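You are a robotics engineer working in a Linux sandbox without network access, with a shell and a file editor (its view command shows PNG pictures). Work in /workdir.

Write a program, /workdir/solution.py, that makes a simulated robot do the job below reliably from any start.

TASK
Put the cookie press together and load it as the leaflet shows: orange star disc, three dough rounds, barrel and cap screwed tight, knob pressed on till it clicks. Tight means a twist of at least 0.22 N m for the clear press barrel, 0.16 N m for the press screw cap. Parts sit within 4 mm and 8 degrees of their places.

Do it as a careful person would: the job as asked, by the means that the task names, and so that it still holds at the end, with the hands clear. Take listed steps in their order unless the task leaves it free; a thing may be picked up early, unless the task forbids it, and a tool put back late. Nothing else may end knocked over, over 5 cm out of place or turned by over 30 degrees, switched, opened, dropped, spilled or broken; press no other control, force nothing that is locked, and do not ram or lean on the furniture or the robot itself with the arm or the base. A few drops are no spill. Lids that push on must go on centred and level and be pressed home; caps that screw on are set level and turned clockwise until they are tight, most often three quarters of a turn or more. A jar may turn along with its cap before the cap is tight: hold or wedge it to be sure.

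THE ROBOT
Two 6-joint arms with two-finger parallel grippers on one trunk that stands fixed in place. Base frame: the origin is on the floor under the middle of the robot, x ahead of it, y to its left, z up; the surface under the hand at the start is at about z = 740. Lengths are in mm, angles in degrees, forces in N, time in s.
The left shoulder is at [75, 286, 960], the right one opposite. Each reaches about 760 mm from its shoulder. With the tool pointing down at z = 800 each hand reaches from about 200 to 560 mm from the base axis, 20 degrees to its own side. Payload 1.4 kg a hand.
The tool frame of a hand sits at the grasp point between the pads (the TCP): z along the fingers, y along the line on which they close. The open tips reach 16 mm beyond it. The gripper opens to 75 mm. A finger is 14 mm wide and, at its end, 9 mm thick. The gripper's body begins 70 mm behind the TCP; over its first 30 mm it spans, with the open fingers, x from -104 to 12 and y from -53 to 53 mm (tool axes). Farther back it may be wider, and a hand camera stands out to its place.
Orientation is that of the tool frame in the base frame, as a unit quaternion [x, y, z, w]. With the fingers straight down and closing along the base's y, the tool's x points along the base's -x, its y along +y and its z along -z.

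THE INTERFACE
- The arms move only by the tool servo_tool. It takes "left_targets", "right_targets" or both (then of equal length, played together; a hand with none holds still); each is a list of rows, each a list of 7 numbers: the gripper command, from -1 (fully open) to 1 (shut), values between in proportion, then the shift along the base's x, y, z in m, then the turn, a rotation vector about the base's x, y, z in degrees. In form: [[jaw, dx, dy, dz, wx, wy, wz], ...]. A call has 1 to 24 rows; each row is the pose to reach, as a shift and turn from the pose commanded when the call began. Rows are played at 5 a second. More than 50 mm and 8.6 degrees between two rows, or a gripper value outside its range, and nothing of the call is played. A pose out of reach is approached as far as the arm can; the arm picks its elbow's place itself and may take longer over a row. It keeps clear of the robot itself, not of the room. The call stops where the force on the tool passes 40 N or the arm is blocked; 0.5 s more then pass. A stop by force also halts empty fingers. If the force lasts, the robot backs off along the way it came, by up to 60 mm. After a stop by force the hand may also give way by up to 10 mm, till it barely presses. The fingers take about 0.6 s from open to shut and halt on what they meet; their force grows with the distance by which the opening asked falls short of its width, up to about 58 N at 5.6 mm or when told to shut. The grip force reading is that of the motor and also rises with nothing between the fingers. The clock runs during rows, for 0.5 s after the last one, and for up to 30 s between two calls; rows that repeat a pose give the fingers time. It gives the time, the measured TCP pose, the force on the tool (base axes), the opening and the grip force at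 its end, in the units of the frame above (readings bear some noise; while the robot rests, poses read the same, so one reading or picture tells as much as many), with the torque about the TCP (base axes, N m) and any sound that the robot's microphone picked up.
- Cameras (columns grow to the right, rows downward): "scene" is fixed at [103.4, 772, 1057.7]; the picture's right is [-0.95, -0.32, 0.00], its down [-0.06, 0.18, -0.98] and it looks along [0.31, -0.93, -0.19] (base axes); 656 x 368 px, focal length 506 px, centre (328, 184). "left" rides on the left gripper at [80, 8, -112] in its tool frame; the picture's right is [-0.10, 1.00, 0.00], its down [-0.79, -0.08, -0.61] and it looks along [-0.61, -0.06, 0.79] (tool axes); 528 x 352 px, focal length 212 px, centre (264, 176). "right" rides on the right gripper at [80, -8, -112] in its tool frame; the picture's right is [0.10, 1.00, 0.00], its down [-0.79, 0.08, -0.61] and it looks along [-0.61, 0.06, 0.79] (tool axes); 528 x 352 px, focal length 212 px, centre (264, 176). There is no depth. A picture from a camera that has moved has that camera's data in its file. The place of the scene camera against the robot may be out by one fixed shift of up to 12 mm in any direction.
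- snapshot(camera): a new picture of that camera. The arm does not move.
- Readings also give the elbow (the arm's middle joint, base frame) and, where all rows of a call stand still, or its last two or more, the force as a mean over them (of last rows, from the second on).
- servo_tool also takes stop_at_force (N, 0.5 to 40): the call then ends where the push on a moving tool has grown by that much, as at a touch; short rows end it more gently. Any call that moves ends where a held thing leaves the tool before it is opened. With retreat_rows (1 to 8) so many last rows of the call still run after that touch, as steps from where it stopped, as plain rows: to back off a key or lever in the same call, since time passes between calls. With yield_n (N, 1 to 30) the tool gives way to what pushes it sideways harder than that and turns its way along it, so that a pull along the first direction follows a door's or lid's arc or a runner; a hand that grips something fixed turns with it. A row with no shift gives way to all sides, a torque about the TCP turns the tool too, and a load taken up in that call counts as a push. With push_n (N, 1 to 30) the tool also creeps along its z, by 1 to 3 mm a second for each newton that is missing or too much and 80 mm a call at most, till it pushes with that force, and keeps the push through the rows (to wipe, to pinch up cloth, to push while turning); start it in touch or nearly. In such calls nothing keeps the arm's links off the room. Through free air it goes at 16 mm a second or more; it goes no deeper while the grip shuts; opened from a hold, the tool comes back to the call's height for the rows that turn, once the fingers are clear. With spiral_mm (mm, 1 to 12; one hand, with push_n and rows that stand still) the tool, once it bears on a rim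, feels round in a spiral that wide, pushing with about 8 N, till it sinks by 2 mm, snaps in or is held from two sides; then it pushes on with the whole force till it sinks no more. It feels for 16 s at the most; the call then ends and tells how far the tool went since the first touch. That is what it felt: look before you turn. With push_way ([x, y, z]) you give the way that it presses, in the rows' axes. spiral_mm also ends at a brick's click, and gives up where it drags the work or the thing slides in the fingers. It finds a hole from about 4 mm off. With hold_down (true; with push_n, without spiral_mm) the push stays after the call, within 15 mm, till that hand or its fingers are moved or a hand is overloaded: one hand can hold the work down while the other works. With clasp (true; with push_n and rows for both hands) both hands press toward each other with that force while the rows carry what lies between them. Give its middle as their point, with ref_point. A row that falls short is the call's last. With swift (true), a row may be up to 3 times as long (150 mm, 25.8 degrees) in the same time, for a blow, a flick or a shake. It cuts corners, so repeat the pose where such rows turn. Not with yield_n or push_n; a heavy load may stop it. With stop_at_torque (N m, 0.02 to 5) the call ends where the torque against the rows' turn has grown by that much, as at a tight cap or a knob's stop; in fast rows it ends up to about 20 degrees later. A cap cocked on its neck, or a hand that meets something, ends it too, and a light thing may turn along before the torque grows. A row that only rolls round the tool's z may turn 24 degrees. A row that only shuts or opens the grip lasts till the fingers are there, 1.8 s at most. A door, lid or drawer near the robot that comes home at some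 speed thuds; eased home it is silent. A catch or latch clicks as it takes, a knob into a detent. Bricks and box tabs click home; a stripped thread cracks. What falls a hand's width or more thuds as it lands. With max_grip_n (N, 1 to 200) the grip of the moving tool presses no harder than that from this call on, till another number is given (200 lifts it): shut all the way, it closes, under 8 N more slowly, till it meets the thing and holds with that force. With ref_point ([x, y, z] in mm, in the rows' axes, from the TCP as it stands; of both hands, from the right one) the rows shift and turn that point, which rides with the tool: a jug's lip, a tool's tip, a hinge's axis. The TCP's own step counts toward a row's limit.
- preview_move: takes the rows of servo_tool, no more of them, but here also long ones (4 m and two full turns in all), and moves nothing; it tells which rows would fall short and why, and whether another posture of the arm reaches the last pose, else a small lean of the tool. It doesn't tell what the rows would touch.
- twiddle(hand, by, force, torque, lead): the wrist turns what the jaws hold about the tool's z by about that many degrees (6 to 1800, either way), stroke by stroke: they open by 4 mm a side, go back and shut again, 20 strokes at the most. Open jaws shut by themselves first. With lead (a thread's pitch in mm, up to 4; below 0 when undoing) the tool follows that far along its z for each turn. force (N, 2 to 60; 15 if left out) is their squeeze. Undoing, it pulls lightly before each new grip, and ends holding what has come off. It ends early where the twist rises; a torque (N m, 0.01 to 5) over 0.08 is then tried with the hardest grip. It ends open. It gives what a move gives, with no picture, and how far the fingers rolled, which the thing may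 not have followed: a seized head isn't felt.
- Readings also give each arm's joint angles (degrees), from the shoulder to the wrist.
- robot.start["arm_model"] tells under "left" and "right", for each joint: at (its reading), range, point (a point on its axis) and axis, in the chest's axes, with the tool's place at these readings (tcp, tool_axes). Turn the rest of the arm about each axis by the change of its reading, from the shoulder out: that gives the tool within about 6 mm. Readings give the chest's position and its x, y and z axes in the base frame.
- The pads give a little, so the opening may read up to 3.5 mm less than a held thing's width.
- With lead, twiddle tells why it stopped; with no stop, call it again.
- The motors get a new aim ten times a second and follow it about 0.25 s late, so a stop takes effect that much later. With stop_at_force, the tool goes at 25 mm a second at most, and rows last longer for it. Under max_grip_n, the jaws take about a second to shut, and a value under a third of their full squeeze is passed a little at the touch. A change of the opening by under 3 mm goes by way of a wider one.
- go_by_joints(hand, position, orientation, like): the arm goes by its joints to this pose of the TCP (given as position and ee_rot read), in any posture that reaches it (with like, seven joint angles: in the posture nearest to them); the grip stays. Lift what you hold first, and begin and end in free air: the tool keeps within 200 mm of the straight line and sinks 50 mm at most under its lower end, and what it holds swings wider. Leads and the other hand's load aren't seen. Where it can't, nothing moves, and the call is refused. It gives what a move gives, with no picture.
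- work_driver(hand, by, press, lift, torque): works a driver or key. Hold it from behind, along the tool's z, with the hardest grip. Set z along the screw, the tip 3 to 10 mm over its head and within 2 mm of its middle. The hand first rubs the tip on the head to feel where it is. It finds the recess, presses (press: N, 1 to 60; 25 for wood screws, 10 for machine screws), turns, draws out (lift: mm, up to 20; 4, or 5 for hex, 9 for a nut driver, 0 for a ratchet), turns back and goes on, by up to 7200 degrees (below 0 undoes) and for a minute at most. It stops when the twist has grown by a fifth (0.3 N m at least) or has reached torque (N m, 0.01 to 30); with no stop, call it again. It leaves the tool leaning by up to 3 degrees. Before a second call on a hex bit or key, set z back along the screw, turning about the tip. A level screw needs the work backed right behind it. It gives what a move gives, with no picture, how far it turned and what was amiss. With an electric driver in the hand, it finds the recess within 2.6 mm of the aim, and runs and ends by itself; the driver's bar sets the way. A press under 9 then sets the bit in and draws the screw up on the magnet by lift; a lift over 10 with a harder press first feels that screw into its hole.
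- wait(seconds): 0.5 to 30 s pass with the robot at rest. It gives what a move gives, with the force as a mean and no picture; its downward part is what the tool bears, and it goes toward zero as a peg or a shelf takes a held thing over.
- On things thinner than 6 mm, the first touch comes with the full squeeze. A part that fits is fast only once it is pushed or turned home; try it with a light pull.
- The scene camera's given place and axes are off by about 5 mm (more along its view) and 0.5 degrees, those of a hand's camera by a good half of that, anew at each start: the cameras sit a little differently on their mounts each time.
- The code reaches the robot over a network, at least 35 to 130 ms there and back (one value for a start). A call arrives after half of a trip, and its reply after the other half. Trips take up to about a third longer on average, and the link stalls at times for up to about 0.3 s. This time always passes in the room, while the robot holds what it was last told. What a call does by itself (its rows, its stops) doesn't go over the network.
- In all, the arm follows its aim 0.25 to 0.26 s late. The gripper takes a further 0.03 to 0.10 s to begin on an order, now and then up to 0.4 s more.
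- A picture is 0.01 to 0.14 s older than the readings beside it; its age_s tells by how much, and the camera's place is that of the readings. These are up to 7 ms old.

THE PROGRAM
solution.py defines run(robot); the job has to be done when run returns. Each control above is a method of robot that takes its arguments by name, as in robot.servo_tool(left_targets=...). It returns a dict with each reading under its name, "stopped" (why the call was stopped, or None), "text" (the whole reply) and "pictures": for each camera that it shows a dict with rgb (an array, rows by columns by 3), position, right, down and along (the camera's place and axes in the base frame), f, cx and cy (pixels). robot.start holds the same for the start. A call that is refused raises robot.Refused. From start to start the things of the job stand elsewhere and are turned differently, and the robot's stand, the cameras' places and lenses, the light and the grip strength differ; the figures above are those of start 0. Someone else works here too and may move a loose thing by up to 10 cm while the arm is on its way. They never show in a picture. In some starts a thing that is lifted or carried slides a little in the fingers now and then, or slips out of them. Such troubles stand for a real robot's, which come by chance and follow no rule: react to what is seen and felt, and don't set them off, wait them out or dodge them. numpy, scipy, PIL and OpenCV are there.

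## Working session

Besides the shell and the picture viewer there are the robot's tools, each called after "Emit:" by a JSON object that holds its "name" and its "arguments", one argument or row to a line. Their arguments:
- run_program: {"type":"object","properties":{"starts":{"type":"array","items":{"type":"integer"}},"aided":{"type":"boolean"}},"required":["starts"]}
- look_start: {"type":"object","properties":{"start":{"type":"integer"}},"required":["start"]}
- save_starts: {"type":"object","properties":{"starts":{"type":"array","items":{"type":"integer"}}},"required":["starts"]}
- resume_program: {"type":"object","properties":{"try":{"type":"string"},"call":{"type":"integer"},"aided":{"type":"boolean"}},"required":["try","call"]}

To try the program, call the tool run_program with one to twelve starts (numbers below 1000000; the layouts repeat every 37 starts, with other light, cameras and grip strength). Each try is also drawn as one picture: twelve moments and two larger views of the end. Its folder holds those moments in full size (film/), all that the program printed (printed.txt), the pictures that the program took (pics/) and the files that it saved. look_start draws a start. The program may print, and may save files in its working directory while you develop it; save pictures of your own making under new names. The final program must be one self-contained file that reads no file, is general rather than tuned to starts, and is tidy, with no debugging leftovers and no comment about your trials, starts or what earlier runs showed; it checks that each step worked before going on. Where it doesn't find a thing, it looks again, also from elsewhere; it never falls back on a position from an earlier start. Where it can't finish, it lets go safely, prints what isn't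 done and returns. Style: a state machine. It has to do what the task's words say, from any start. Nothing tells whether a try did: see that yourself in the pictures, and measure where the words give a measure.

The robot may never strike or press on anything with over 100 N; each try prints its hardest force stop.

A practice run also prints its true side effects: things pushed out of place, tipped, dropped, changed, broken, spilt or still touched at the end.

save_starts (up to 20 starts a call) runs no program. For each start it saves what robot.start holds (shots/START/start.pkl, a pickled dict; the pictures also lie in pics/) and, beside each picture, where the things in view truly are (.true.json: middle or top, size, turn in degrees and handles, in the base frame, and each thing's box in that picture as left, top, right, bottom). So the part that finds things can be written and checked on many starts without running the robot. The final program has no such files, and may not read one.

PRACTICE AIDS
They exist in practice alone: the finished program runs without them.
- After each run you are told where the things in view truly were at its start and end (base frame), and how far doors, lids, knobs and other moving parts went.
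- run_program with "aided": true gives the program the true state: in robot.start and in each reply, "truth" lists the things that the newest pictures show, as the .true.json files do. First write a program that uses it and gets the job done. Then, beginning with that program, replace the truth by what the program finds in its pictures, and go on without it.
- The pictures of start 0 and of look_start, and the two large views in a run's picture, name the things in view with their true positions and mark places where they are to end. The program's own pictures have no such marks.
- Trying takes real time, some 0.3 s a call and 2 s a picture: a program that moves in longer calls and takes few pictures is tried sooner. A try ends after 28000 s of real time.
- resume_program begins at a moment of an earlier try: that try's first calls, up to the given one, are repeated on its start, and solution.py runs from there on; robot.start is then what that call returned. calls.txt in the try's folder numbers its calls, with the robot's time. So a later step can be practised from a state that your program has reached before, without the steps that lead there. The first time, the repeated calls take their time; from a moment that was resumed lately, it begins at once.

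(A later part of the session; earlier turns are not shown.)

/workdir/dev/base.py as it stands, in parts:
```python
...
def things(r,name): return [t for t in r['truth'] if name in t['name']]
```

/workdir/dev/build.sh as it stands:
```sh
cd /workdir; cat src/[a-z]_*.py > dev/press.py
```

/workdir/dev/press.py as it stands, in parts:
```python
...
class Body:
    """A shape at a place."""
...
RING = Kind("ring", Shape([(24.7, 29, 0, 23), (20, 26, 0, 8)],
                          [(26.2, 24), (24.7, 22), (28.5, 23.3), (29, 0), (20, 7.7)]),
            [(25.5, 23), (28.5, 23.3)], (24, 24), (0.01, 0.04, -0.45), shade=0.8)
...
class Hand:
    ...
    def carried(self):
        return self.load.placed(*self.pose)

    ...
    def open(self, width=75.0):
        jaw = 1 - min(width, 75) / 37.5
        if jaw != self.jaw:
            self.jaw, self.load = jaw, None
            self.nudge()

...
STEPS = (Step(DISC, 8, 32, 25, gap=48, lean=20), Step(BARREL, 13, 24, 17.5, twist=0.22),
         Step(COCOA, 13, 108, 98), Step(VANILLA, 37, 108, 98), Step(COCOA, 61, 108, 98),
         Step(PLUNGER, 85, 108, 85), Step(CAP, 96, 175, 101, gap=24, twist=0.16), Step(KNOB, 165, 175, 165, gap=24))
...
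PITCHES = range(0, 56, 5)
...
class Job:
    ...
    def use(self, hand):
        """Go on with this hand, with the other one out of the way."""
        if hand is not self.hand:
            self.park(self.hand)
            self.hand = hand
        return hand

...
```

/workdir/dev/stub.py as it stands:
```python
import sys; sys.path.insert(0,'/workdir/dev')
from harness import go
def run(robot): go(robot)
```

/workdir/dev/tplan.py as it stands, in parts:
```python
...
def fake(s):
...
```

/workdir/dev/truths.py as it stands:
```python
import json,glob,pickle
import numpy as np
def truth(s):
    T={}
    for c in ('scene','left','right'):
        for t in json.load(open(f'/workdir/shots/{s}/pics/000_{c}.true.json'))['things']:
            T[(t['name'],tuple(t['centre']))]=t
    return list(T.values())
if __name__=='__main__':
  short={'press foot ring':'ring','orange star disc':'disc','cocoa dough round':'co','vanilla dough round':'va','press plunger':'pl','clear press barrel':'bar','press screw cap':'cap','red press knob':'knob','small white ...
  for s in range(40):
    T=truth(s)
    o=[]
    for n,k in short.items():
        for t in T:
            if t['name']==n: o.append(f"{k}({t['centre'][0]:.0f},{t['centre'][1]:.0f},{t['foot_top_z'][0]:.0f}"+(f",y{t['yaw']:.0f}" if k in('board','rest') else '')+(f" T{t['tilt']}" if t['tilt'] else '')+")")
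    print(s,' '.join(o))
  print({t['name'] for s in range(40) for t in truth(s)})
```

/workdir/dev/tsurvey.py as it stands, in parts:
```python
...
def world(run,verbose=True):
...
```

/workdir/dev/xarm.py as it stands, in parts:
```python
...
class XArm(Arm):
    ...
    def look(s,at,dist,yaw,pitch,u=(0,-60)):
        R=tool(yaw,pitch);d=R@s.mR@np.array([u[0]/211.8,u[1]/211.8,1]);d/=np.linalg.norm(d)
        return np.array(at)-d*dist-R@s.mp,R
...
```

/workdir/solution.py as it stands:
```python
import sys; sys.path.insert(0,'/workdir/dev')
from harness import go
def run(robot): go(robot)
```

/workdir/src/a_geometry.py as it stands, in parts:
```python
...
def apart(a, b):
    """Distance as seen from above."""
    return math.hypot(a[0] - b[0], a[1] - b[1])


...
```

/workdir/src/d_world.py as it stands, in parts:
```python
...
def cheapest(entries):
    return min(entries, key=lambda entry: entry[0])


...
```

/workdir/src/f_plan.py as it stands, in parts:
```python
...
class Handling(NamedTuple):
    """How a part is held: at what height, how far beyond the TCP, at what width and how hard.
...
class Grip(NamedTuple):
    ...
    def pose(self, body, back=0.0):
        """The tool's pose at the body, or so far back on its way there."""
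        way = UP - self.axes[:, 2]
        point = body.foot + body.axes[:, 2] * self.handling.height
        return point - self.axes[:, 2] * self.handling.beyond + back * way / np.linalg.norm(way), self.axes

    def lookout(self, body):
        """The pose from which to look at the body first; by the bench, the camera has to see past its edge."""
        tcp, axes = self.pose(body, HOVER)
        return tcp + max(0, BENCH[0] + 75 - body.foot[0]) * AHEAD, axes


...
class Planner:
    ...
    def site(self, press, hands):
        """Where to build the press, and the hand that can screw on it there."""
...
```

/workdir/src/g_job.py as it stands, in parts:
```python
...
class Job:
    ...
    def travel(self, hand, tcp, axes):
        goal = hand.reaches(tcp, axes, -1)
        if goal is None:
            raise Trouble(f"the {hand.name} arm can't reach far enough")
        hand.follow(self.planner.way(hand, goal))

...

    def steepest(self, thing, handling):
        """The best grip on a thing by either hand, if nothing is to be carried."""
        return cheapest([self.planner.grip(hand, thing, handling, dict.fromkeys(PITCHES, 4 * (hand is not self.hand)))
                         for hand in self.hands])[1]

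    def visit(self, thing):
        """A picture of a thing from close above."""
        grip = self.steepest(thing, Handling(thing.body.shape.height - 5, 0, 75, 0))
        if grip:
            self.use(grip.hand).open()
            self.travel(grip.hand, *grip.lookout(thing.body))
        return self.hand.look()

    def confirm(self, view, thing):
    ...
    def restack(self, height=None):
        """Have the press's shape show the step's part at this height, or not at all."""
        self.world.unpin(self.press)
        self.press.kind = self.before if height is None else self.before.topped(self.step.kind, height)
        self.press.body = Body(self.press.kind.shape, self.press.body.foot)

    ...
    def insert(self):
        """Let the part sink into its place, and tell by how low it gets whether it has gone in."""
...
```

```bash
cd /workdir; sed -n 311,620p src/g_job.py
```

```text
        """Move a part that stands unevenly or far out to a place where it can be gripped well."""
        part, handling = self.part, HANDLING[self.part.kind]
        if self.moves > 4:
            raise Trouble(f"there is no good place for the {part.kind.name}")
        if self.best_grip(part, handling) is None and part.body.shape.height > 20:
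            handling = handling.stretched()
        if self.best_grip(part, handling) is None:
            return self.make_room
        self.lift(part, self.take(part, lambda: self.best_grip(part, handling)))
        self.set_down()
        self.moves += 1
        return self.stage

    def make_room(self):
        """Get at a part that can't be gripped, by moving a tall neighbour or else by sliding it."""
        for thing in self.world.things:
            if thing.kind in (BARREL, PLUNGER) and 0 < apart(thing.body.foot, self.part.body.foot) < 130:
                if self.best_grip(thing, HANDLING[thing.kind]):
                    self.part = thing
                    return self.relocate
        if self.part.body.shape.height > 25:
            raise Trouble(f"there is no way to take the {self.part.kind.name}")
        return self.draw_near

    def draw_near(self):
        """Press the fingertips on a flat part that is too far out to grip, and slide it closer."""
        part = self.part
        grip = self.approach(part, lambda: self.planner.rake(part, self.hands))
        hand = grip.hand
        hand.glide(*grip.pose(part.body), 8)
        hand.sink(10)
        back = hand.facing(part.body.foot)[:, 0]
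        hand.servo([(distance * back, np.zeros(3)) for distance in range(3, 67, 3)])
        hand.withdraw(HOVER)
        if self.confirm(hand.look(), part):
            raise Trouble(f"the {part.kind.name} didn't come closer")
        return self.stage

    def line_up(self):
        """Hold the part just over the press, centred on it by the camera."""
        hand, step, press = self.hand, self.step, self.press
        heights = step.release, step.mouth + step.gap
        if self.planner.delivery(hand, self.leaned(), press.body.foot, heights, press)[1] is None:
            heights = step.release, step.mouth + 16
        if not self.hold_over(press, self.leaned(), heights):
            self.misses += 1
            if self.misses > 4:
                raise Trouble("the press doesn't stay put")
            return self.line_up
        pose = self.over_press(step.mouth + 6, -2 if step.lean else 0)
        hand.glide(*pose, 5)
        hand.settle(*pose)
        return self.insert

    def insert(self):
        """Let the part sink into its place, and tell by how low it gets whether it has gone in."""
        hand, step = self.hand, self.step
        self.world.unpin(self.press)
        self.link.heard = ""
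        hand.sink(max(4, hand.carried.foot[2] - TABLE - step.release))
        height = hand.carried.foot[2] - TABLE
        if self.press_home(hand) if step.kind is KNOB else height < step.release + 4 or self.has_caught(hand):
            self.stage = self.inspect
            if step.lean:
                return self.tuck
            self.let_go(hand, 9 if step.kind is KNOB else 5)
            return self.stage
        if abs(height - step.mouth) < 6:
            hand.deepen(height - step.mouth)
        hand.glide(*self.over_press(step.mouth + 14), 6)
        self.misses += 1
        if self.misses > 2:
            raise Trouble(f"the {step.kind.name} doesn't go in")
        return self.line_up

    def tuck(self):
        """Draw the ring along by the disc's dipped edge, which centres the two, and let the disc fall in."""
        hand = self.hand
        height = hand.carried.foot[2] - TABLE + 2.5
        hand.ease_off()
        hand.glide(*self.over_press(height, 7), 1.5)
        self.shift_press(hand.carried.middle)
        self.let_go(hand, 0, 7)
        return self.inspect

    def press_home(self, hand):
        """Press the knob harder, once it is over the stem; True if it has clicked."""
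        for force in (14, 24):
            if "snap" not in self.link.heard and hand.carried.foot[2] - TABLE < self.step.mouth - 1:
                hand.sink(5, force)
        return "snap" in self.link.heard

    def has_caught(self, hand):
        """Whether a screw part is on its thread after all, in which case the press rises with it."""
        if not self.step.twist:
            return False
        tcp, axes = hand.pose
        for _ in range(2):
            hand.glide(tcp + 32 * UP, axes, 6)
        body, quality = self.world.match(hand.inspect_load(), self.press.kind, self.press.body, 7)
        if quality > World.SURE and apart(body.foot, self.press.body.foot) < 5:
            return False
        hand.sink(32)
        return abs(hand.carried.foot[2] - TABLE - self.step.release) < 4

    def inspect(self):
        """See that the part is at its place, and look for it on the table if it isn't."""
        step, press = self.step, self.press
        height = step.release if step.twist else step.seat
        self.restack(height)
        view = self.visit(press)
        self.world.learn(view)
        self.world.measure(view, press)
        body = Body(step.kind.shape, press.body.foot + height * UP)
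        if step.kind in (DISC, COCOA, VANILLA):
            there = view.filling(body, press.body.foot + step.mouth * UP) is step.kind
        else:
            twists = np.vstack([level_shifts(2), shifts((UP, 3))])
            there = view.fit(body, twists, [Body(self.before.shape, press.body.foot)])[1] > 0.3
        if there:
            self.stage = self.run_down if step.twist else self.feel_disc if step.kind is DISC else self.advance
            return self.stage
        self.restack()
        if self.confirm(view, press):
            self.part.body = Body(step.kind.shape, press.body.foot)
            self.seek(self.part)
            self.stand(self.part, self.part.body.foot)
            self.stage = self.fetch
        self.restack(height if self.stage == self.inspect else None)
        raise Trouble(f"the {step.kind.name} isn't at its place")

    def feel_disc(self):
        """Feel with two spread fingertips, turned one way and then across, whether the disc lies flat."""
        hand, top = self.use(self.main), self.step.seat + DISC.shape.height + TIP
        foot, obstacles = self.press.body.foot, self.planner.obstacles(self.press)
        ways = {swing: [(foot + (top + gap) * UP, hand.facing(foot, swing)) for gap in (30, 16, 0)]
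                for swing in Planner.SWINGS}
        costs = {swing: self.planner.strain(hand, poses, 18, obstacles, 12) for swing, poses in ways.items()}
        hand.open(18)
        flat = True
        for wanted in (-45, 45):
            swing = min(ways, key=lambda other: costs[other] + abs(other - wanted) / 4)
            if costs[swing] == math.inf:
                raise Trouble("the fingers can't get at the disc")
            above, near, _ = ways[swing]
            self.travel(hand, *above)
            hand.glide(*near, 8)
            hand.sink(16)
            flat = flat and hand.pose[0][2] - TABLE < top + 4
            hand.glide(*above, 8)
        hand.withdraw(25)
        self.stage = self.advance if flat else self.free_disc
        if not flat:
            raise Trouble("the disc doesn't lie flat")
        return self.stage

    def free_disc(self):
        """Lower the ring over the knob, whose top lifts the jammed disc and lets it settle flat."""
        def choose():
            return self.best_grip(ring, HANDLING[RING], knob.body.foot, (13, 115), choosy=self.moves < 2)

        ring, site = self.press, self.press.body.foot
        knob = self.part = next(thing for thing in self.world.things if thing.kind is KNOB)
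        if knob.doubt > 1 or choose() is None:
            return self.relocate
        self.lift(ring, self.take(ring, choose))
        hand = self.hand
        if self.hold_over(knob, hand.load, (13, 115)):
            pose = upright(hand, hand.load, knob.body.foot + 34 * UP, self.swing)
            hand.glide(*pose, 5)
            hand.settle(*pose)
            hand.glide(pose[0] - 21 * UP, pose[1], 3)
            hand.glide(pose[0] + 20 * UP, pose[1], 3)
            self.stage = self.feel_disc
        self.set_down(site)
        return self.stage

    def run_down(self):
        """Screw the part most of the way down while the press stands on the table."""
        for _ in range(2):
            hand = self.take(self.press, self.screwing_grip).hand
            for _ in range(2):
                hand.screw(WIND, 14, push_n=8, push_way=list(-UP))
            self.shift_press(hand.pose[0])
            self.let_go(hand, 9)
        self.restack(self.step.seat + 1)
        self.stage = self.tighten
        return self.stage

    def tighten(self):
        """Lift the press, hold its ring with the other hand and turn the part till it is tight."""
        hand, holder = self.main, self.other(self.main)
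        self.lift(self.press, self.take(self.press, self.screwing_grip))
        site = self.press.body.foot
        place, pitch = self.planner.meeting(hand, holder)
        self.travel(hand, *upright(hand, hand.load, place, WIND))
        hand.inspect_load()
        self.hold_ring(holder, hand.carried, pitch)
        tight = self.twist(hand)
        self.free_ring(holder)
        if tight:
            self.restack(self.step.seat)
            self.stage = self.advance
        self.set_down(site)
        if not tight:
            raise Trouble(f"the {self.step.kind.name} isn't tight yet")
        return self.stage

    def hold_ring(self, holder, press, pitch):
        ring = press.foot + 12 * UP
        axes = holder.facing(ring, 0, pitch)
        holder.open()
        self.world.things.append(Thing(self.press.kind, press))
        try:
            self.travel(holder, ring - 90 * axes[:, 2], axes)
        finally:
            self.world.things.pop()
        holder.glide(ring - 50 * axes[:, 2], axes)
        holder.glide(ring - 4 * axes[:, 2], axes, 5)
        holder.settle(ring - 4 * axes[:, 2], axes, within=1.5)
        holder.grip(200)
        if not -4.5 < holder.width - HANDLING[RING].width < 1.5:
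            raise Trouble("the fingers missed the ring")

    def free_ring(self, holder):
        holder.open()
        tcp, axes = holder.pose
        holder.glide(tcp - 86 * axes[:, 2], axes)
        self.park(holder)

    def twist(self, hand):
        """Turn clockwise as far as the wrist goes; True once the torque is well past the step's."""
        def left():
            return WIND + hand.side * hand.q[5]

        friction = 0.0
        while left() > 5:
            angle = min(66.0, left())
            if not hand.screw(angle, int(angle / 3), stop_at_torque=0.15):
                break
            friction = np.clip(hand.reading("torque")[2], 0.05, 0.2)
        while left() > -4:
            hand.screw(2.5, rest=1)
            if hand.reading("torque")[2] > self.step.twist + 0.25 + max(friction, 0.05):
                return True
        return False

    def advance(self):
        self.done, self.troubles, self.moves = self.done + 1, 0, 0
        self.planner.failed.clear()
        self.stage = self.fetch if self.done < len(STEPS) else self.finish
        return self.stage

    def finish(self):
        """See that the press still stands, and take the hands away."""
        self.confirm(self.visit(self.press), self.press)
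        self.park(self.hand)

    def recover(self):
        """Free the hands, stand on the table what they hold, find what they lost and try again."""
        hand, holder = self.hand, self.other(self.hand)
        if apart(holder.pose[0], hand.pose[0]) < 150:
            self.free_ring(holder)
        if hand.load is not None:
            self.set_down()
        else:
            hand.open(hand.width + 26)
            hand.withdraw(HOVER)
        if self.carrying:
            thing, self.carrying = self.carrying, None
            if thing is not self.press and apart(hand.lost.foot, self.press.body.foot) < 15:
                self.stage = self.inspect
                return self.stage
            self.stand(thing, hand.lost.foot)
            self.confirm(self.visit(thing), thing)
        if self.press:
            self.confirm(self.visit(self.press), self.press)
        return self.stage

    def give_up(self):
        """Let go of everything safely, and tell what isn't done."""
            self.recover()
            if self.hand.load is not None:
                self.hand.sink(self.hand.carried.foot[2] - TABLE)
                self.let_go(self.hand)
            self.park(self.hand)
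        print("not done:", ", ".join(step.kind.name for step in STEPS[self.done:]) or "the last look at the press")


def run(robot):
    Job(robot).run()
```

```bash
cd /workdir; sh dev/build.sh; grep -n "def visit" -A10 tmp/solution_034.py; cat dev/tplan2.py; cat dev/harness.py; cat dev/sum2.sh dev/brief.sh; cat tmp/pa2.txt | head -30
```

```text
1302:    def visit(self, thing):
1303-        """A picture of a thing from close above."""
1304-        grip = self.steepest(thing, Handling(thing.body.shape.height + 20, 0, 75, 0))
1305-        if grip:
1306-            self.use(grip.hand).open()
1307-            self.travel(grip.hand, *grip.pose(thing.body, 25))
1308-        return self.hand.look()
1309-
1310-    def confirm(self, view, thing):
1311-        """Whether a thing is still at its place; if not, find out where it went."""
1312-        if view.load is None:
from tplan import *
for s in map(int,sys.argv[1:]):
    t0=time.time();J=fake(s);P=J.planner;o=[]
    try: place,J.main=P.site(J.press,J.hands)
    except Trouble as e: print(s,e);continue
    mv=apart(place,J.press.body.foot);o.append(f"{J.main.name[0]}{apart(place,J.main.arm.base):.0f}/{apart(place,J.other(J.main).arm.base):.0f}")
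    def tell(t,g,pre=''):
        if g is None: o.append(pre+t.kind.name.upper()+'!!');return
        J.hand=g.hand;p=np.degrees(np.arccos(-g.axes[2,2]));c=P.strain(g.hand,[g.pose(t.body,b) for b in(0,25,50)],g.handling.opening,P.obstacles(t),16);e=min(g.hand.reaches(*g.pose(t.body,b))[2] for b in(0,50))
        if p>26+20*(t.kind is DISC) or c>12 or e<42 or pre: o.append(f"{pre}{t.kind.name[:3]}:{g.hand.name[0]}{p:.0f}"+(f"(c{c:.0f})" if c>12 else '')+(f"e{e:.0f}" if e<42 else ''))
    if mv>5: tell(J.press,J.best_grip(J.press,HANDLING[RING],place))
    J.press.body=Body(RING.shape,place)
    for k,st in list(enumerate(STEPS))[:int(__import__("os").environ.get("K",9))]:
        J.done=k;J.moves=0;J.part=t=min([t for t in J.world.things if t.kind is st.kind],key=lambda t:apart(t.body.foot,place));J.before=J.press.kind
        for _ in range(4):
            g=J.press_grip()
            if g: break
            H=HANDLING[t.kind];g=J.best_grip(t,H) or (J.best_grip(t,H.stretched()) if t.body.shape.height>20 else None);tell(t,g,'>')
            if not g: break
            t.body=Body(t.body.shape,next(P.spots(t,g.hand,J.main)));J.moves+=1
        tell(t,g)
        if g:
            L=g.handling.load(t.kind.shape,np.degrees(np.arccos(-g.axes[2,2]))-st.lean);c,sw=P.delivery(g.hand,L,place,(st.release,st.mouth+st.gap),J.press)
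            if c>15: o.append(f'{t.kind.name[:3]}-d{c:.0f}')
        J.world.things.remove(t);J.restack(st.seat)
        if st.twist:
            h=J.main;g=J.screwing_grip();h.load=g.handling.load(J.press.kind.shape,0)
            c=P.strain(h,[upright(h,h.load,place+z*UP,sw) for sw,z in((110,0),(110,50),(0,0),(-110,0),(-110,50))],75,P.obstacles(J.press),16)
            if c>10: o.append(f'screw{c:.0f}')
            J.world.things.remove(J.press);setpose(J,h,h.reaches(*g.pose(J.press.body)))
            try: m,p=P.meeting(h,J.other(h))
            except Trouble: o.append('MEET!!')
            J.world.things.append(J.press);h.load=None
    print(s,*o,flush=True)
import sys,time,pickle,copy,functools,traceback; sys.path.insert(0,'/workdir/dev')
import press as P
from press import *
np.set_printoptions(precision=1,suppress=True,linewidth=200)
NAMES={'orange disc':'orange','blue disc':'blue cl','yellow disc':'yellow fl','cocoa round':'cocoa','vanilla round':'vanilla','knob':'press knob','cap':'screw cap','ring':'foot ring','plunger':'plunger','barrel':'barrel','press':'foot ring'}
class S: n=0;t=0;truth=[];job=None;state='';recs=[];f=None;calls=[];seen=[]
def log(*a): print(f'{S.n} t{S.t:.0f}',*a,file=S.f,flush=True)
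def true_of(name,near):
    T=[t for t in S.truth if NAMES[name] in t['name']]
    return min(T,key=lambda t:np.linalg.norm(np.array(t['centre'])-near)) if T else None
def show(t): return 'none' if t is None else f"{[int(x) for x in t['centre']]} y{t.get('yaw',0):.0f} T{t.get('tilt')} z{t['foot_top_z'][0]:.0f}"
class Rec:
    def __init__(s,r): s.r=r;s.start=r.start;s.Refused=r.Refused
    def __getattr__(s,n):
        def g(**k):
            o=getattr(s.r,n)(**k);S.n+=1;S.t=o.get('t',S.t)
            if o.get('truth'): S.truth=o['truth']
            S.calls.append((S.n,S.state,n,k,{a:b for a,b in o.items() if a not in('pictures','text')}))
            if n=='servo_tool':
                S.job.link.now=o
                h='left' if 'left_targets' in k else 'right';opt={a:b for a,b in k.items() if 'targets' not in a and a!='push_way'}
                ex={a:b for a,b in o.items() if a in('heard',) or 'since' in a}
                if o['stopped'] or ex or set(opt)-{'stop_at_force'} or S.state in('insert','tighten'):
                    H=S.job.hands[h=='right'];p,R=H.pose
                    log('   .',h[0],opt,'foot' if H.load else 'tcp',H.carried.foot if H.load else p,'yaw%.0f'%bearing([R[1,1],-R[0,1]]),'F',H.reading('wrist_force'),'Tz',o[h+'_torque'][2],'w',H.width,(o['stopped'] or '')[:90],ex or '')
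            return o
        return g
def slim(v):
    v=copy.copy(v);v.name=v.hand.name;v.hand=None;v.sightings=[];return v
def hook(cls,name):
    def deco(f):
        old=getattr(cls,name);new=lambda *a,**k:f(old,*a,**k);new.__name__=new.__qualname__=name;setattr(cls,name,new)
    return deco
def part_name():
    J=S.job;return (J.carrying or J.press).kind.name
@hook(World,'measure')
def _(old,W,view,thing,*a):
    prior=thing.body;r=old(W,view,thing,*a);t=true_of(thing.kind.name,thing.body.middle)
    q=W.match(view,thing.kind,thing.body,1,W.others(thing))[1]
    S.recs.append(dict(tag='measure',n=S.n,state=S.state,done=S.job.done,kind=thing.kind,prior=prior,body=thing.body,others=W.others(thing),truth=S.truth,ok=r))
    s=''
    if view.load is not None and t:
        b=view.load.placed(view.tcp,view.tool);u=true_of(part_name(),b.middle)
        if u:
            e=(b.middle-thing.body.foot)-(np.array(u['centre'])-[*t['centre'][:2],740]);a=view.tool[:,1]
            s=f"ERR {part_name()[:3]} {view.hand.name[0]} out {e@np.cross(a,UP):.1f} side {e@a:.1f} z {e[2]:.1f} pitch {pitch_of(view.load):.0f} T{u['tilt']}"
    log('  measure',thing.kind.name,r,'q%.2f'%q,thing.body.foot,'moved',thing.body.foot-prior.foot,'true',show(t),s)
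    return r
@hook(Hand,'inspect_load')
def _(old,H,*a):
    prior=H.load;v=old(H,*a);b=H.load
    S.recs.append(dict(tag='load',n=S.n,state=S.state,done=S.job.done,prior=prior,body=b,truth=S.truth))
    if b is not prior: log('  LOAD',b.foot,'d',b.middle-prior.middle,'pitch %.1f d%.1f'%(pitch_of(b),pitch_of(b)-pitch_of(prior)),'w',H.width,'true',show(true_of(part_name(),H.carried.middle)))
    return v
@hook(Hand,'look')
def _(old,H):
    v=old(H);S.seen.append((dict(tag='look',n=S.n,state=S.state,done=S.job.done,truth=S.truth,press=S.job.press and (S.job.press.kind,S.job.press.body)),v,v.load))
    return v
@hook(Hand,'settle')
def _(old,H,tcp,axes,**k):
    n=S.n;e=H.pose[0]-tcp;r=old(H,tcp,axes,**k);log('  settle',e,'->',H.pose[0]-tcp,S.n-n,'calls');return r
@hook(Hand,'sink')
def _(old,H,*a,**k):
    r=old(H,*a,**k)
    if H.load: log('  SUNK',part_name(),'to %.1f'%(H.carried.foot[2]-740),'want',S.job.step.release if S.state=='insert' else 0)
    return r
@hook(World,'trace')
def _(old,W,thing,*a):
    r=old(W,thing,*a);log('  TRACE',thing.kind.name,r,thing.body.foot,'true',show(true_of(thing.kind.name,thing.body.middle)));return r
@hook(View,'filling')
def _(old,v,*a):
    r=old(v,*a);log('  filling',r and r.name);return r
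STATES=[n for n in vars(Job)][list(vars(Job)).index('survey'):]
def dump(J):
    rb,J.link.robot=J.link.robot,None;rg=[(v.rgb,v.free) for v in J.world.views]
    for v in J.world.views: v.rgb=v.free=None
    pickle.dump(J,open(f'job_{S.n}.pkl','wb'));J.link.robot=rb
    for v,(a,b) in zip(J.world.views,rg): v.rgb,v.free=a,b
for name in STATES:
    if callable(getattr(Job,name)) and getattr(Job,name).__code__.co_argcount==1:
        def f(old,J,name=name):
            S.state=name
            if name!='advance': log(name.upper(),J.step.kind.name if J.done<len(STEPS) else '')
            if name in('fetch','tighten','run_down','recover','place_ring','finish'): dump(J)
            if name=='fetch' and J.done>=S.until: return None
            try: return old(J)
            except Trouble as e: log('TROUBLE',e);raise
            except Exception as e: log('TROUBLE Error',repr(e));traceback.print_exc(file=S.f);raise
        hook(Job,name)(f)
def go(robot,until=99,resume=None,state=None,n=0):
    S.f=open('log.txt','w');S.until=until;rb=Rec(robot);S.n=n
    try:
        if resume:
            J=pickle.load(open(resume,'rb'));J.link.robot=rb;J.link.now=robot.start;S.job=J;vars(J.planner).setdefault('failed',[]);J.run(getattr(J,state))
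        else: J=S.job=Job(rb);J.run()
        log('END',J.done);print('done',J.done,'t',S.t,'cpu %.0f'%time.process_time())
    except Exception: traceback.print_exc(file=S.f);S.f.flush();print(traceback.format_exc()[-600:])
    finally:
        for r,v,_ in S.seen:
            w=slim(v);w.rgb=cv2.imencode('.png',w.rgb)[1];w.free=cv2.imencode('.png',w.free)[1];S.recs.append(dict(r,view=w))
        pickle.dump((S.recs,S.calls),open('recs.pkl','wb'))
# sh dev/sum2.sh run : troubles only
for d in /workdir/runs/${1}*; do echo "== $(basename $d): $(tail -1 $d/log.txt) | retries: $(grep "SUNK" $d/log.txt | awk '{d=$(NF-2)-$NF; if (d>4||d<-4) printf "%s:%s %.1f ", $1, substr($4,1,3), d}') | err: $(grep "ERR" $d/log.txt | sed 's/ t[0-9]* .*ERR//' | awk '{if ($5>2.4||$5<-2.4||$7>2.4||$7<-2.4) printf "%s:%s(%s,%s,%s)p%s ", $1,$2,$5,$7,$9,$11}')"
grep "TROUBLE\|TRACE.*True\|Error\|left the tool\|crack\|thud" $d/log.txt | sed -e 's/  */ /g' | cut -c1-${W:-130} | head -${N:-6}
done
# sh dev/brief.sh run from to : compact log lines between call numbers
awk -v a=$2 -v b=$3 '$1>=a && $1<=b' /workdir/runs/$1/log.txt | grep -v settle | sed -e 's/  */ /g' -e "s/'stop_at_force'/sf/;s/'stop_at_torque'/st/;s/'max_grip_n'/g/;s/'push_n'/p/;s/ {}//;s/measure //;s/stopped in row/stop/" | cut -c1-${4:-175}
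0 l398/359 ora:r20(c16)
2 r425/514 ora:l20(c16) >bar:l45e41 >bar:l35 bar:l35 coc:r15e41 >plu:l55 >CAP!! CAP!!
4 r423/619 ora:r20(c28) >bar:l0 bar:r15e42 >kno:l0
6 l400/436 ora:r20(c18)
8 l418/449 ora:l20(c17)
10 l362/566 ora:l20(c16) >bar:r40 >van:r0 >coc:r0 >plu:r35 >cap:r25 kno:l25e38
12 l339/429 ora:l20(c16) bar:l0e41 >van:l35
14 l400/521 ora:l20(c18) >bar:l45 >cap:r35
16 r289/464 ora:l20(c16) kno:r15e41
18 l353/618 ora:l20(c18) bar:l20e41 >van:l40 >plu:r30 >cap:r0
20 r346/550 ora:r20(c16) >plu:l45 >cap:r35 >kno:l25
22 l320/575 ora:l20(c16) >coc:r35 >cap:l30 >kno:r40
24 r375/441 ora:l20(c18) >van:l35 >kno:r35
26 l420/454 ora:r20(c16)
28 l400/512 ora:l20(c16)
30 l349/415 ora:r20(c16)
32 r360/452 ora:r20(c16) >kno:l30
34 r345/524 ora:r20(c18)
36 l408/549 ora:l20(c16) >plu:r25 >cap:r0
```

```bash
cd /workdir/dev; cat tplan.py | head -40; cat > tvisit.py <<'E'
from tplan import *
for s in map(int,sys.argv[1:]):
    J=fake(s);P=J.planner;o=[]
    place,J.main=P.site(J.press,J.hands)
    def pit(g): return 'X' if g is None else '%s%.0f'%(g.hand.name[0],np.degrees(np.arccos(-g.axes[2,2])))
    def cmp(t,tag):
        a=pit(J.steepest(t,Handling(t.body.shape.height-5,0,75,0)));b=pit(J.steepest(t,Handling(t.body.shape.height+20,0,75,0)))
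        if a!=b: o.append(f'{tag}:{a}/{b}')
    for t in J.world.things: cmp(t,t.kind.name[:3])
    J.press.body=Body(RING.shape,place)
    for k,st in enumerate(STEPS):
        J.done=k;t=min([t for t in J.world.things if t.kind is st.kind],key=lambda t:apart(t.body.foot,place));J.before=J.press.kind
        J.world.things.remove(t);J.restack(st.seat);cmp(J.press,f'P{k}')
    print(s,*o,flush=True)
E
(python3 tplan2.py $(seq 0 2 36) > ../tmp/pa3.txt 2>&1; python3 tvisit.py $(seq 0 2 36) > ../tmp/va.txt 2>&1) &
python3 tplan2.py $(seq 1 2 35) > ../tmp/pb3.txt 2>&1; python3 tvisit.py $(seq 1 2 35) > ../tmp/vb.txt 2>&1; wait; cd ..; diff tmp/pa2.txt tmp/pa3.txt; diff tmp/pb2.txt tmp/pb3.txt; cat tmp/va.txt tmp/vb.txt
```

```text
"""offline: plan all layouts from the truth"""
import sys,time; sys.path.insert(0,'/workdir/dev')
from press import *
from truths import truth
import pickle
N={'orange star disc':DISC,'blue clover disc':BLUE,'yellow flower disc':YELLOW,'cocoa dough round':COCOA,'vanilla dough round':VANILLA,'red press knob':KNOB,'press screw cap':CAP,'press foot ring':RING,'press plunger':PLUNGER,'clear press barrel':BARREL}
class Rb: Refused=Exception
def setpose(J,h,q):
    p,R,_=h.arm.chain(q);J.link.now[h.name+'_position']=p;J.link.now[h.name+'_ee_rot']=Rotation.from_matrix(R).as_quat()
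def fake(s):
    rb=Rb();rb.start=pickle.load(open(f'/workdir/shots/{s}/start.pkl','rb'));J=Job(rb);T=truth(s);P=J.planner;g=P.grid
    for t in sorted(T,key=lambda t:'orange' not in t['name']):
        if t['name'] in N: J.world.things.append(Thing(N[t['name']],Body(N[t['name']].shape,[*t['centre'][:2],max(740,t['foot_top_z'][0])])))
    F=np.array([t.body.foot for t in J.world.things]);edge=max(F[:,0].max()+50-430,min(F[:,0].min()-25,380))
    bare=((g.x[:,None]>edge)&(g.x[:,None]<edge+430)&(g.y>F[:,1].min()-30)).astype(np.uint8)
    for t in T:
        if 'size' in t and t['name'] not in N:
            a=np.radians(t['yaw']);dx=g.x[:,None]-t['centre'][0];dy=g.y-t['centre'][1]
            bare[(abs(dx*np.cos(a)+dy*np.sin(a))<t['size'][0]/2)&(abs(-dx*np.sin(a)+dy*np.cos(a))<t['size'][1]/2)]=0
    D=[t.body.foot for t in J.world.things if t.kind in(DISC,BLUE,YELLOW)];al=max((a-b for a in D for b in D),key=np.linalg.norm);al=al/np.linalg.norm(al) if al.any() else AHEAD
    P.rest=[(*(D[0]+k*al)[:2],32,750) for k in range(-90,91,15)]
    for r in P.rest: bare[g.distance_from(r)<30]=0
    P.bare=bare;P.leaflet=edge+430;J.press=next(t for t in J.world.things if t.kind is RING)
    return J
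if __name__=='__main__':
  for s in map(int,sys.argv[1:]):
    t0=time.time();J=fake(s);P=J.planner;o=[]
    try: place,J.main=P.site(J.press,J.hands)
    except Trouble as e: print(s,e);continue
    mv=apart(place,J.press.body.foot);o.append(f"{J.main.name[0]}({place[0]:.0f},{place[1]:.0f}) mv{mv:.0f} r{apart(place,J.main.arm.base):.0f}/{apart(place,J.other(J.main).arm.base):.0f}")
    def grip(t,H):
        try:
            g=J.best_grip(t,HANDLING[t.kind],place,H);z=g.axes[:,2]
            room=P.room_at(g.hand,[g.pose(t.body,b) for b in(0,25,50)],g.handling.opening,P.obstacles(t))
            o.append(f"{t.kind.name[:3]}:{g.hand.name[0]}{np.degrees(np.arccos(-z[2])):.0f}"+(f"({room:.0f})" if room<10 else ''))
        except Trouble: o.append(t.kind.name.upper()+'!!')
    if mv>5: grip(J.press,(0,35))
    J.press.body=Body(RING.shape,place)
    for k,st in enumerate(STEPS):
        J.done=k;t=min([t for t in J.world.things if t.kind is st.kind],key=lambda t:apart(t.body.foot,place));grip(t,(st.release,st.mouth+30))
4c4
< 7 l348/365 ora:r20(c16)
---
> 7 l352/364 ora:r20(c16)
8c8
< 15 l271/498 ora:l20(c28) coc-d19 >van:l5(c47)
---
> 15 l271/498 ora:l20(c28) coc-d19 >van:l5
0 ora:X/l0 plu:r20/r25 yel:X/r0 blu:X/l0 P7:r0/r5
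2 ora:X/l0 rin:l15/l20 cap:X/r55 yel:X/l0 blu:X/l30 P5:r5/r10 P6:r5/r10 P7:r0/r10
4 ora:X/r0 coc:l0/r0 blu:X/l0 yel:X/r0 P5:r5/r10 P6:r5/r10 P7:r0/r10
6 ora:X/l0 van:r0/r5 plu:r20/l20 cap:r0/r15 yel:X/l0 blu:X/l0 P5:l0/l5 P6:l0/l5 P7:l5/l10
8 ora:X/l0 van:l0/l5 kno:l0/l5 P1:r0/l0 P2:r0/l0 P3:r0/l0 P4:r0/l0 P5:r0/l0 P6:r0/l0 P7:l5/l10
10 ora:X/l0 van:r0/r5 plu:r45/r40 P7:l0/l5
12 ora:X/l0 plu:l5/l0 bar:l0/l15 yel:X/l0 blu:X/l5
14 ora:X/r0 kno:l15/l20 yel:X/r0 blu:X/r20 P5:l0/l5 P6:l0/l5 P7:l5/l10
16 ora:X/l0 yel:X/l0 blu:X/l0
18 ora:X/l0 yel:X/l0 blu:X/l15
20 ora:X/l0 yel:X/l0 blu:X/l5
22 ora:X/l0 cap:l35/l40 kno:r45/r40
24 ora:X/l0 van:l35/l40 yel:X/l0 blu:X/l20 P7:r0/r5
26 ora:X/l0 yel:X/l0 blu:X/l0 P5:l0/l10 P6:l0/l10 P7:l0/l10
28 ora:X/l0 cap:l15/l20 P5:l0/l5 P6:l0/l5 P7:l5/l10
30 ora:X/l0 cap:r0/r15 yel:X/l0 blu:X/l0
32 ora:X/l0 plu:r0/r5 yel:X/r0 blu:X/l0 P7:r0/r5
34 ora:X/l0 coc:r0/r5 yel:X/r0 blu:X/l0
36 ora:X/l0 plu:r25/r30 yel:X/l0 blu:X/l0 P5:l0/l5 P6:l0/l5 P7:l5/l10
1 ora:X/l0 coc:r5/r0 yel:X/r0 blu:X/l0 P7:r0/r5
3 ora:X/l0 bar:r25/r30 yel:X/l0 blu:X/l25 P7:l0/l5
5 ora:X/l0 yel:X/r5 blu:X/l0 P5:r0/r5 P6:r0/r5 P7:r5/r10
7 ora:X/r0 plu:l20/r25 P7:r0/r5
9 ora:X/l0 P5:l0/l5 P6:l0/l5 P7:l0/l10
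11 ora:X/l0 coc:l35/r40 plu:r0/l0 yel:X/r0 blu:X/l0
13 ora:X/l0 coc:l25/l30 yel:X/l0 blu:X/l0 P5:r0/r5 P6:r0/r5 P7:r5/r10
15 ora:X/r0 van:X/r0 yel:X/r0 blu:X/l0
17 ora:X/l0 bar:l15/l20 yel:X/r0 blu:X/l0
19 ora:X/l0 cap:r45/l40 yel:X/l0 blu:X/l0 P7:l0/l5
21 ora:X/l0 plu:l0/l15 kno:l0/l15 yel:X/l0 blu:X/l0 P7:r0/r5
23 ora:X/l0 coc:l0/l5 plu:r25/r30 yel:X/r0 blu:X/l0
25 ora:X/l0 van:r15/r20 plu:r30/r35 cap:r30/r25 yel:X/r0 blu:X/l0 P7:r0/r5
27 ora:X/l0 rin:r20/r25 yel:X/l0 blu:X/l25 P0:r0/l0
29 ora:X/l0 yel:X/r0 blu:X/l0
31 ora:X/l0 yel:X/l0 blu:X/l0 P5:r0/l0 P6:r0/l0
33 ora:X/l0 kno:r5/r0 yel:X/l0 blu:X/l0 P7:r5/r10
35 ora:X/l0 rin:r0/l0 van:l0/r0 bar:l5/l0 yel:X/l0 blu:X/l0 P0:r0/l0
```

```bash
cd /workdir; grep -n "steepest" src/*; python3 - <<'E'
import sys; sys.path.insert(0,'dev'); from ed import *
sub(G,'''    def steepest(self, thing, handling):
        """The best grip on a thing by either hand, if nothing is to be carried."""
        return cheapest([self.planner.grip(hand, thing, handling, dict.fromkeys(PITCHES, 4 * (hand is not self.hand)))
                         for hand in self.hands])[1]

    def visit(self, thing):
        """A picture of a thing from close above."""
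        grip = self.steepest(thing, Handling(thing.body.shape.height - 5, 0, 75, 0))
        if grip:
            self.use(grip.hand).open()
            self.travel(grip.hand, *grip.lookout(thing.body))
        return self.hand.look()
''','''    def visit(self, thing):
        """A picture of a thing from close above."""
        above = Handling(thing.body.shape.height + 20, 0, 75, 0)
        _, grip = cheapest([self.planner.grip(hand, thing, above, dict.fromkeys(PITCHES, 4 * (hand is not self.hand)))
                            for hand in self.hands])
        if grip:
            self.use(grip.hand).open()
            self.travel(grip.hand, *grip.lookout(thing.body, HOVER / 2))
        return self.hand.look()
''')
sub(F,'''    def lookout(self, body):''','''    def lookout(self, body, back=HOVER):''')
sub(F,'''        tcp, axes = self.pose(body, HOVER)
        return tcp + max''','''        tcp, axes = self.pose(body, back)
        return tcp + max''')
E
sh dev/build.sh; python3 -c "
import sys; sys.path.insert(0,'dev'); import harness"; cp dev/stub.py solution.py
```

```text
src/g_job.py:108:    def steepest(self, thing, handling):
src/g_job.py:115:        grip = self.steepest(thing, Handling(thing.body.shape.height - 5, 0, 75, 0))
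```

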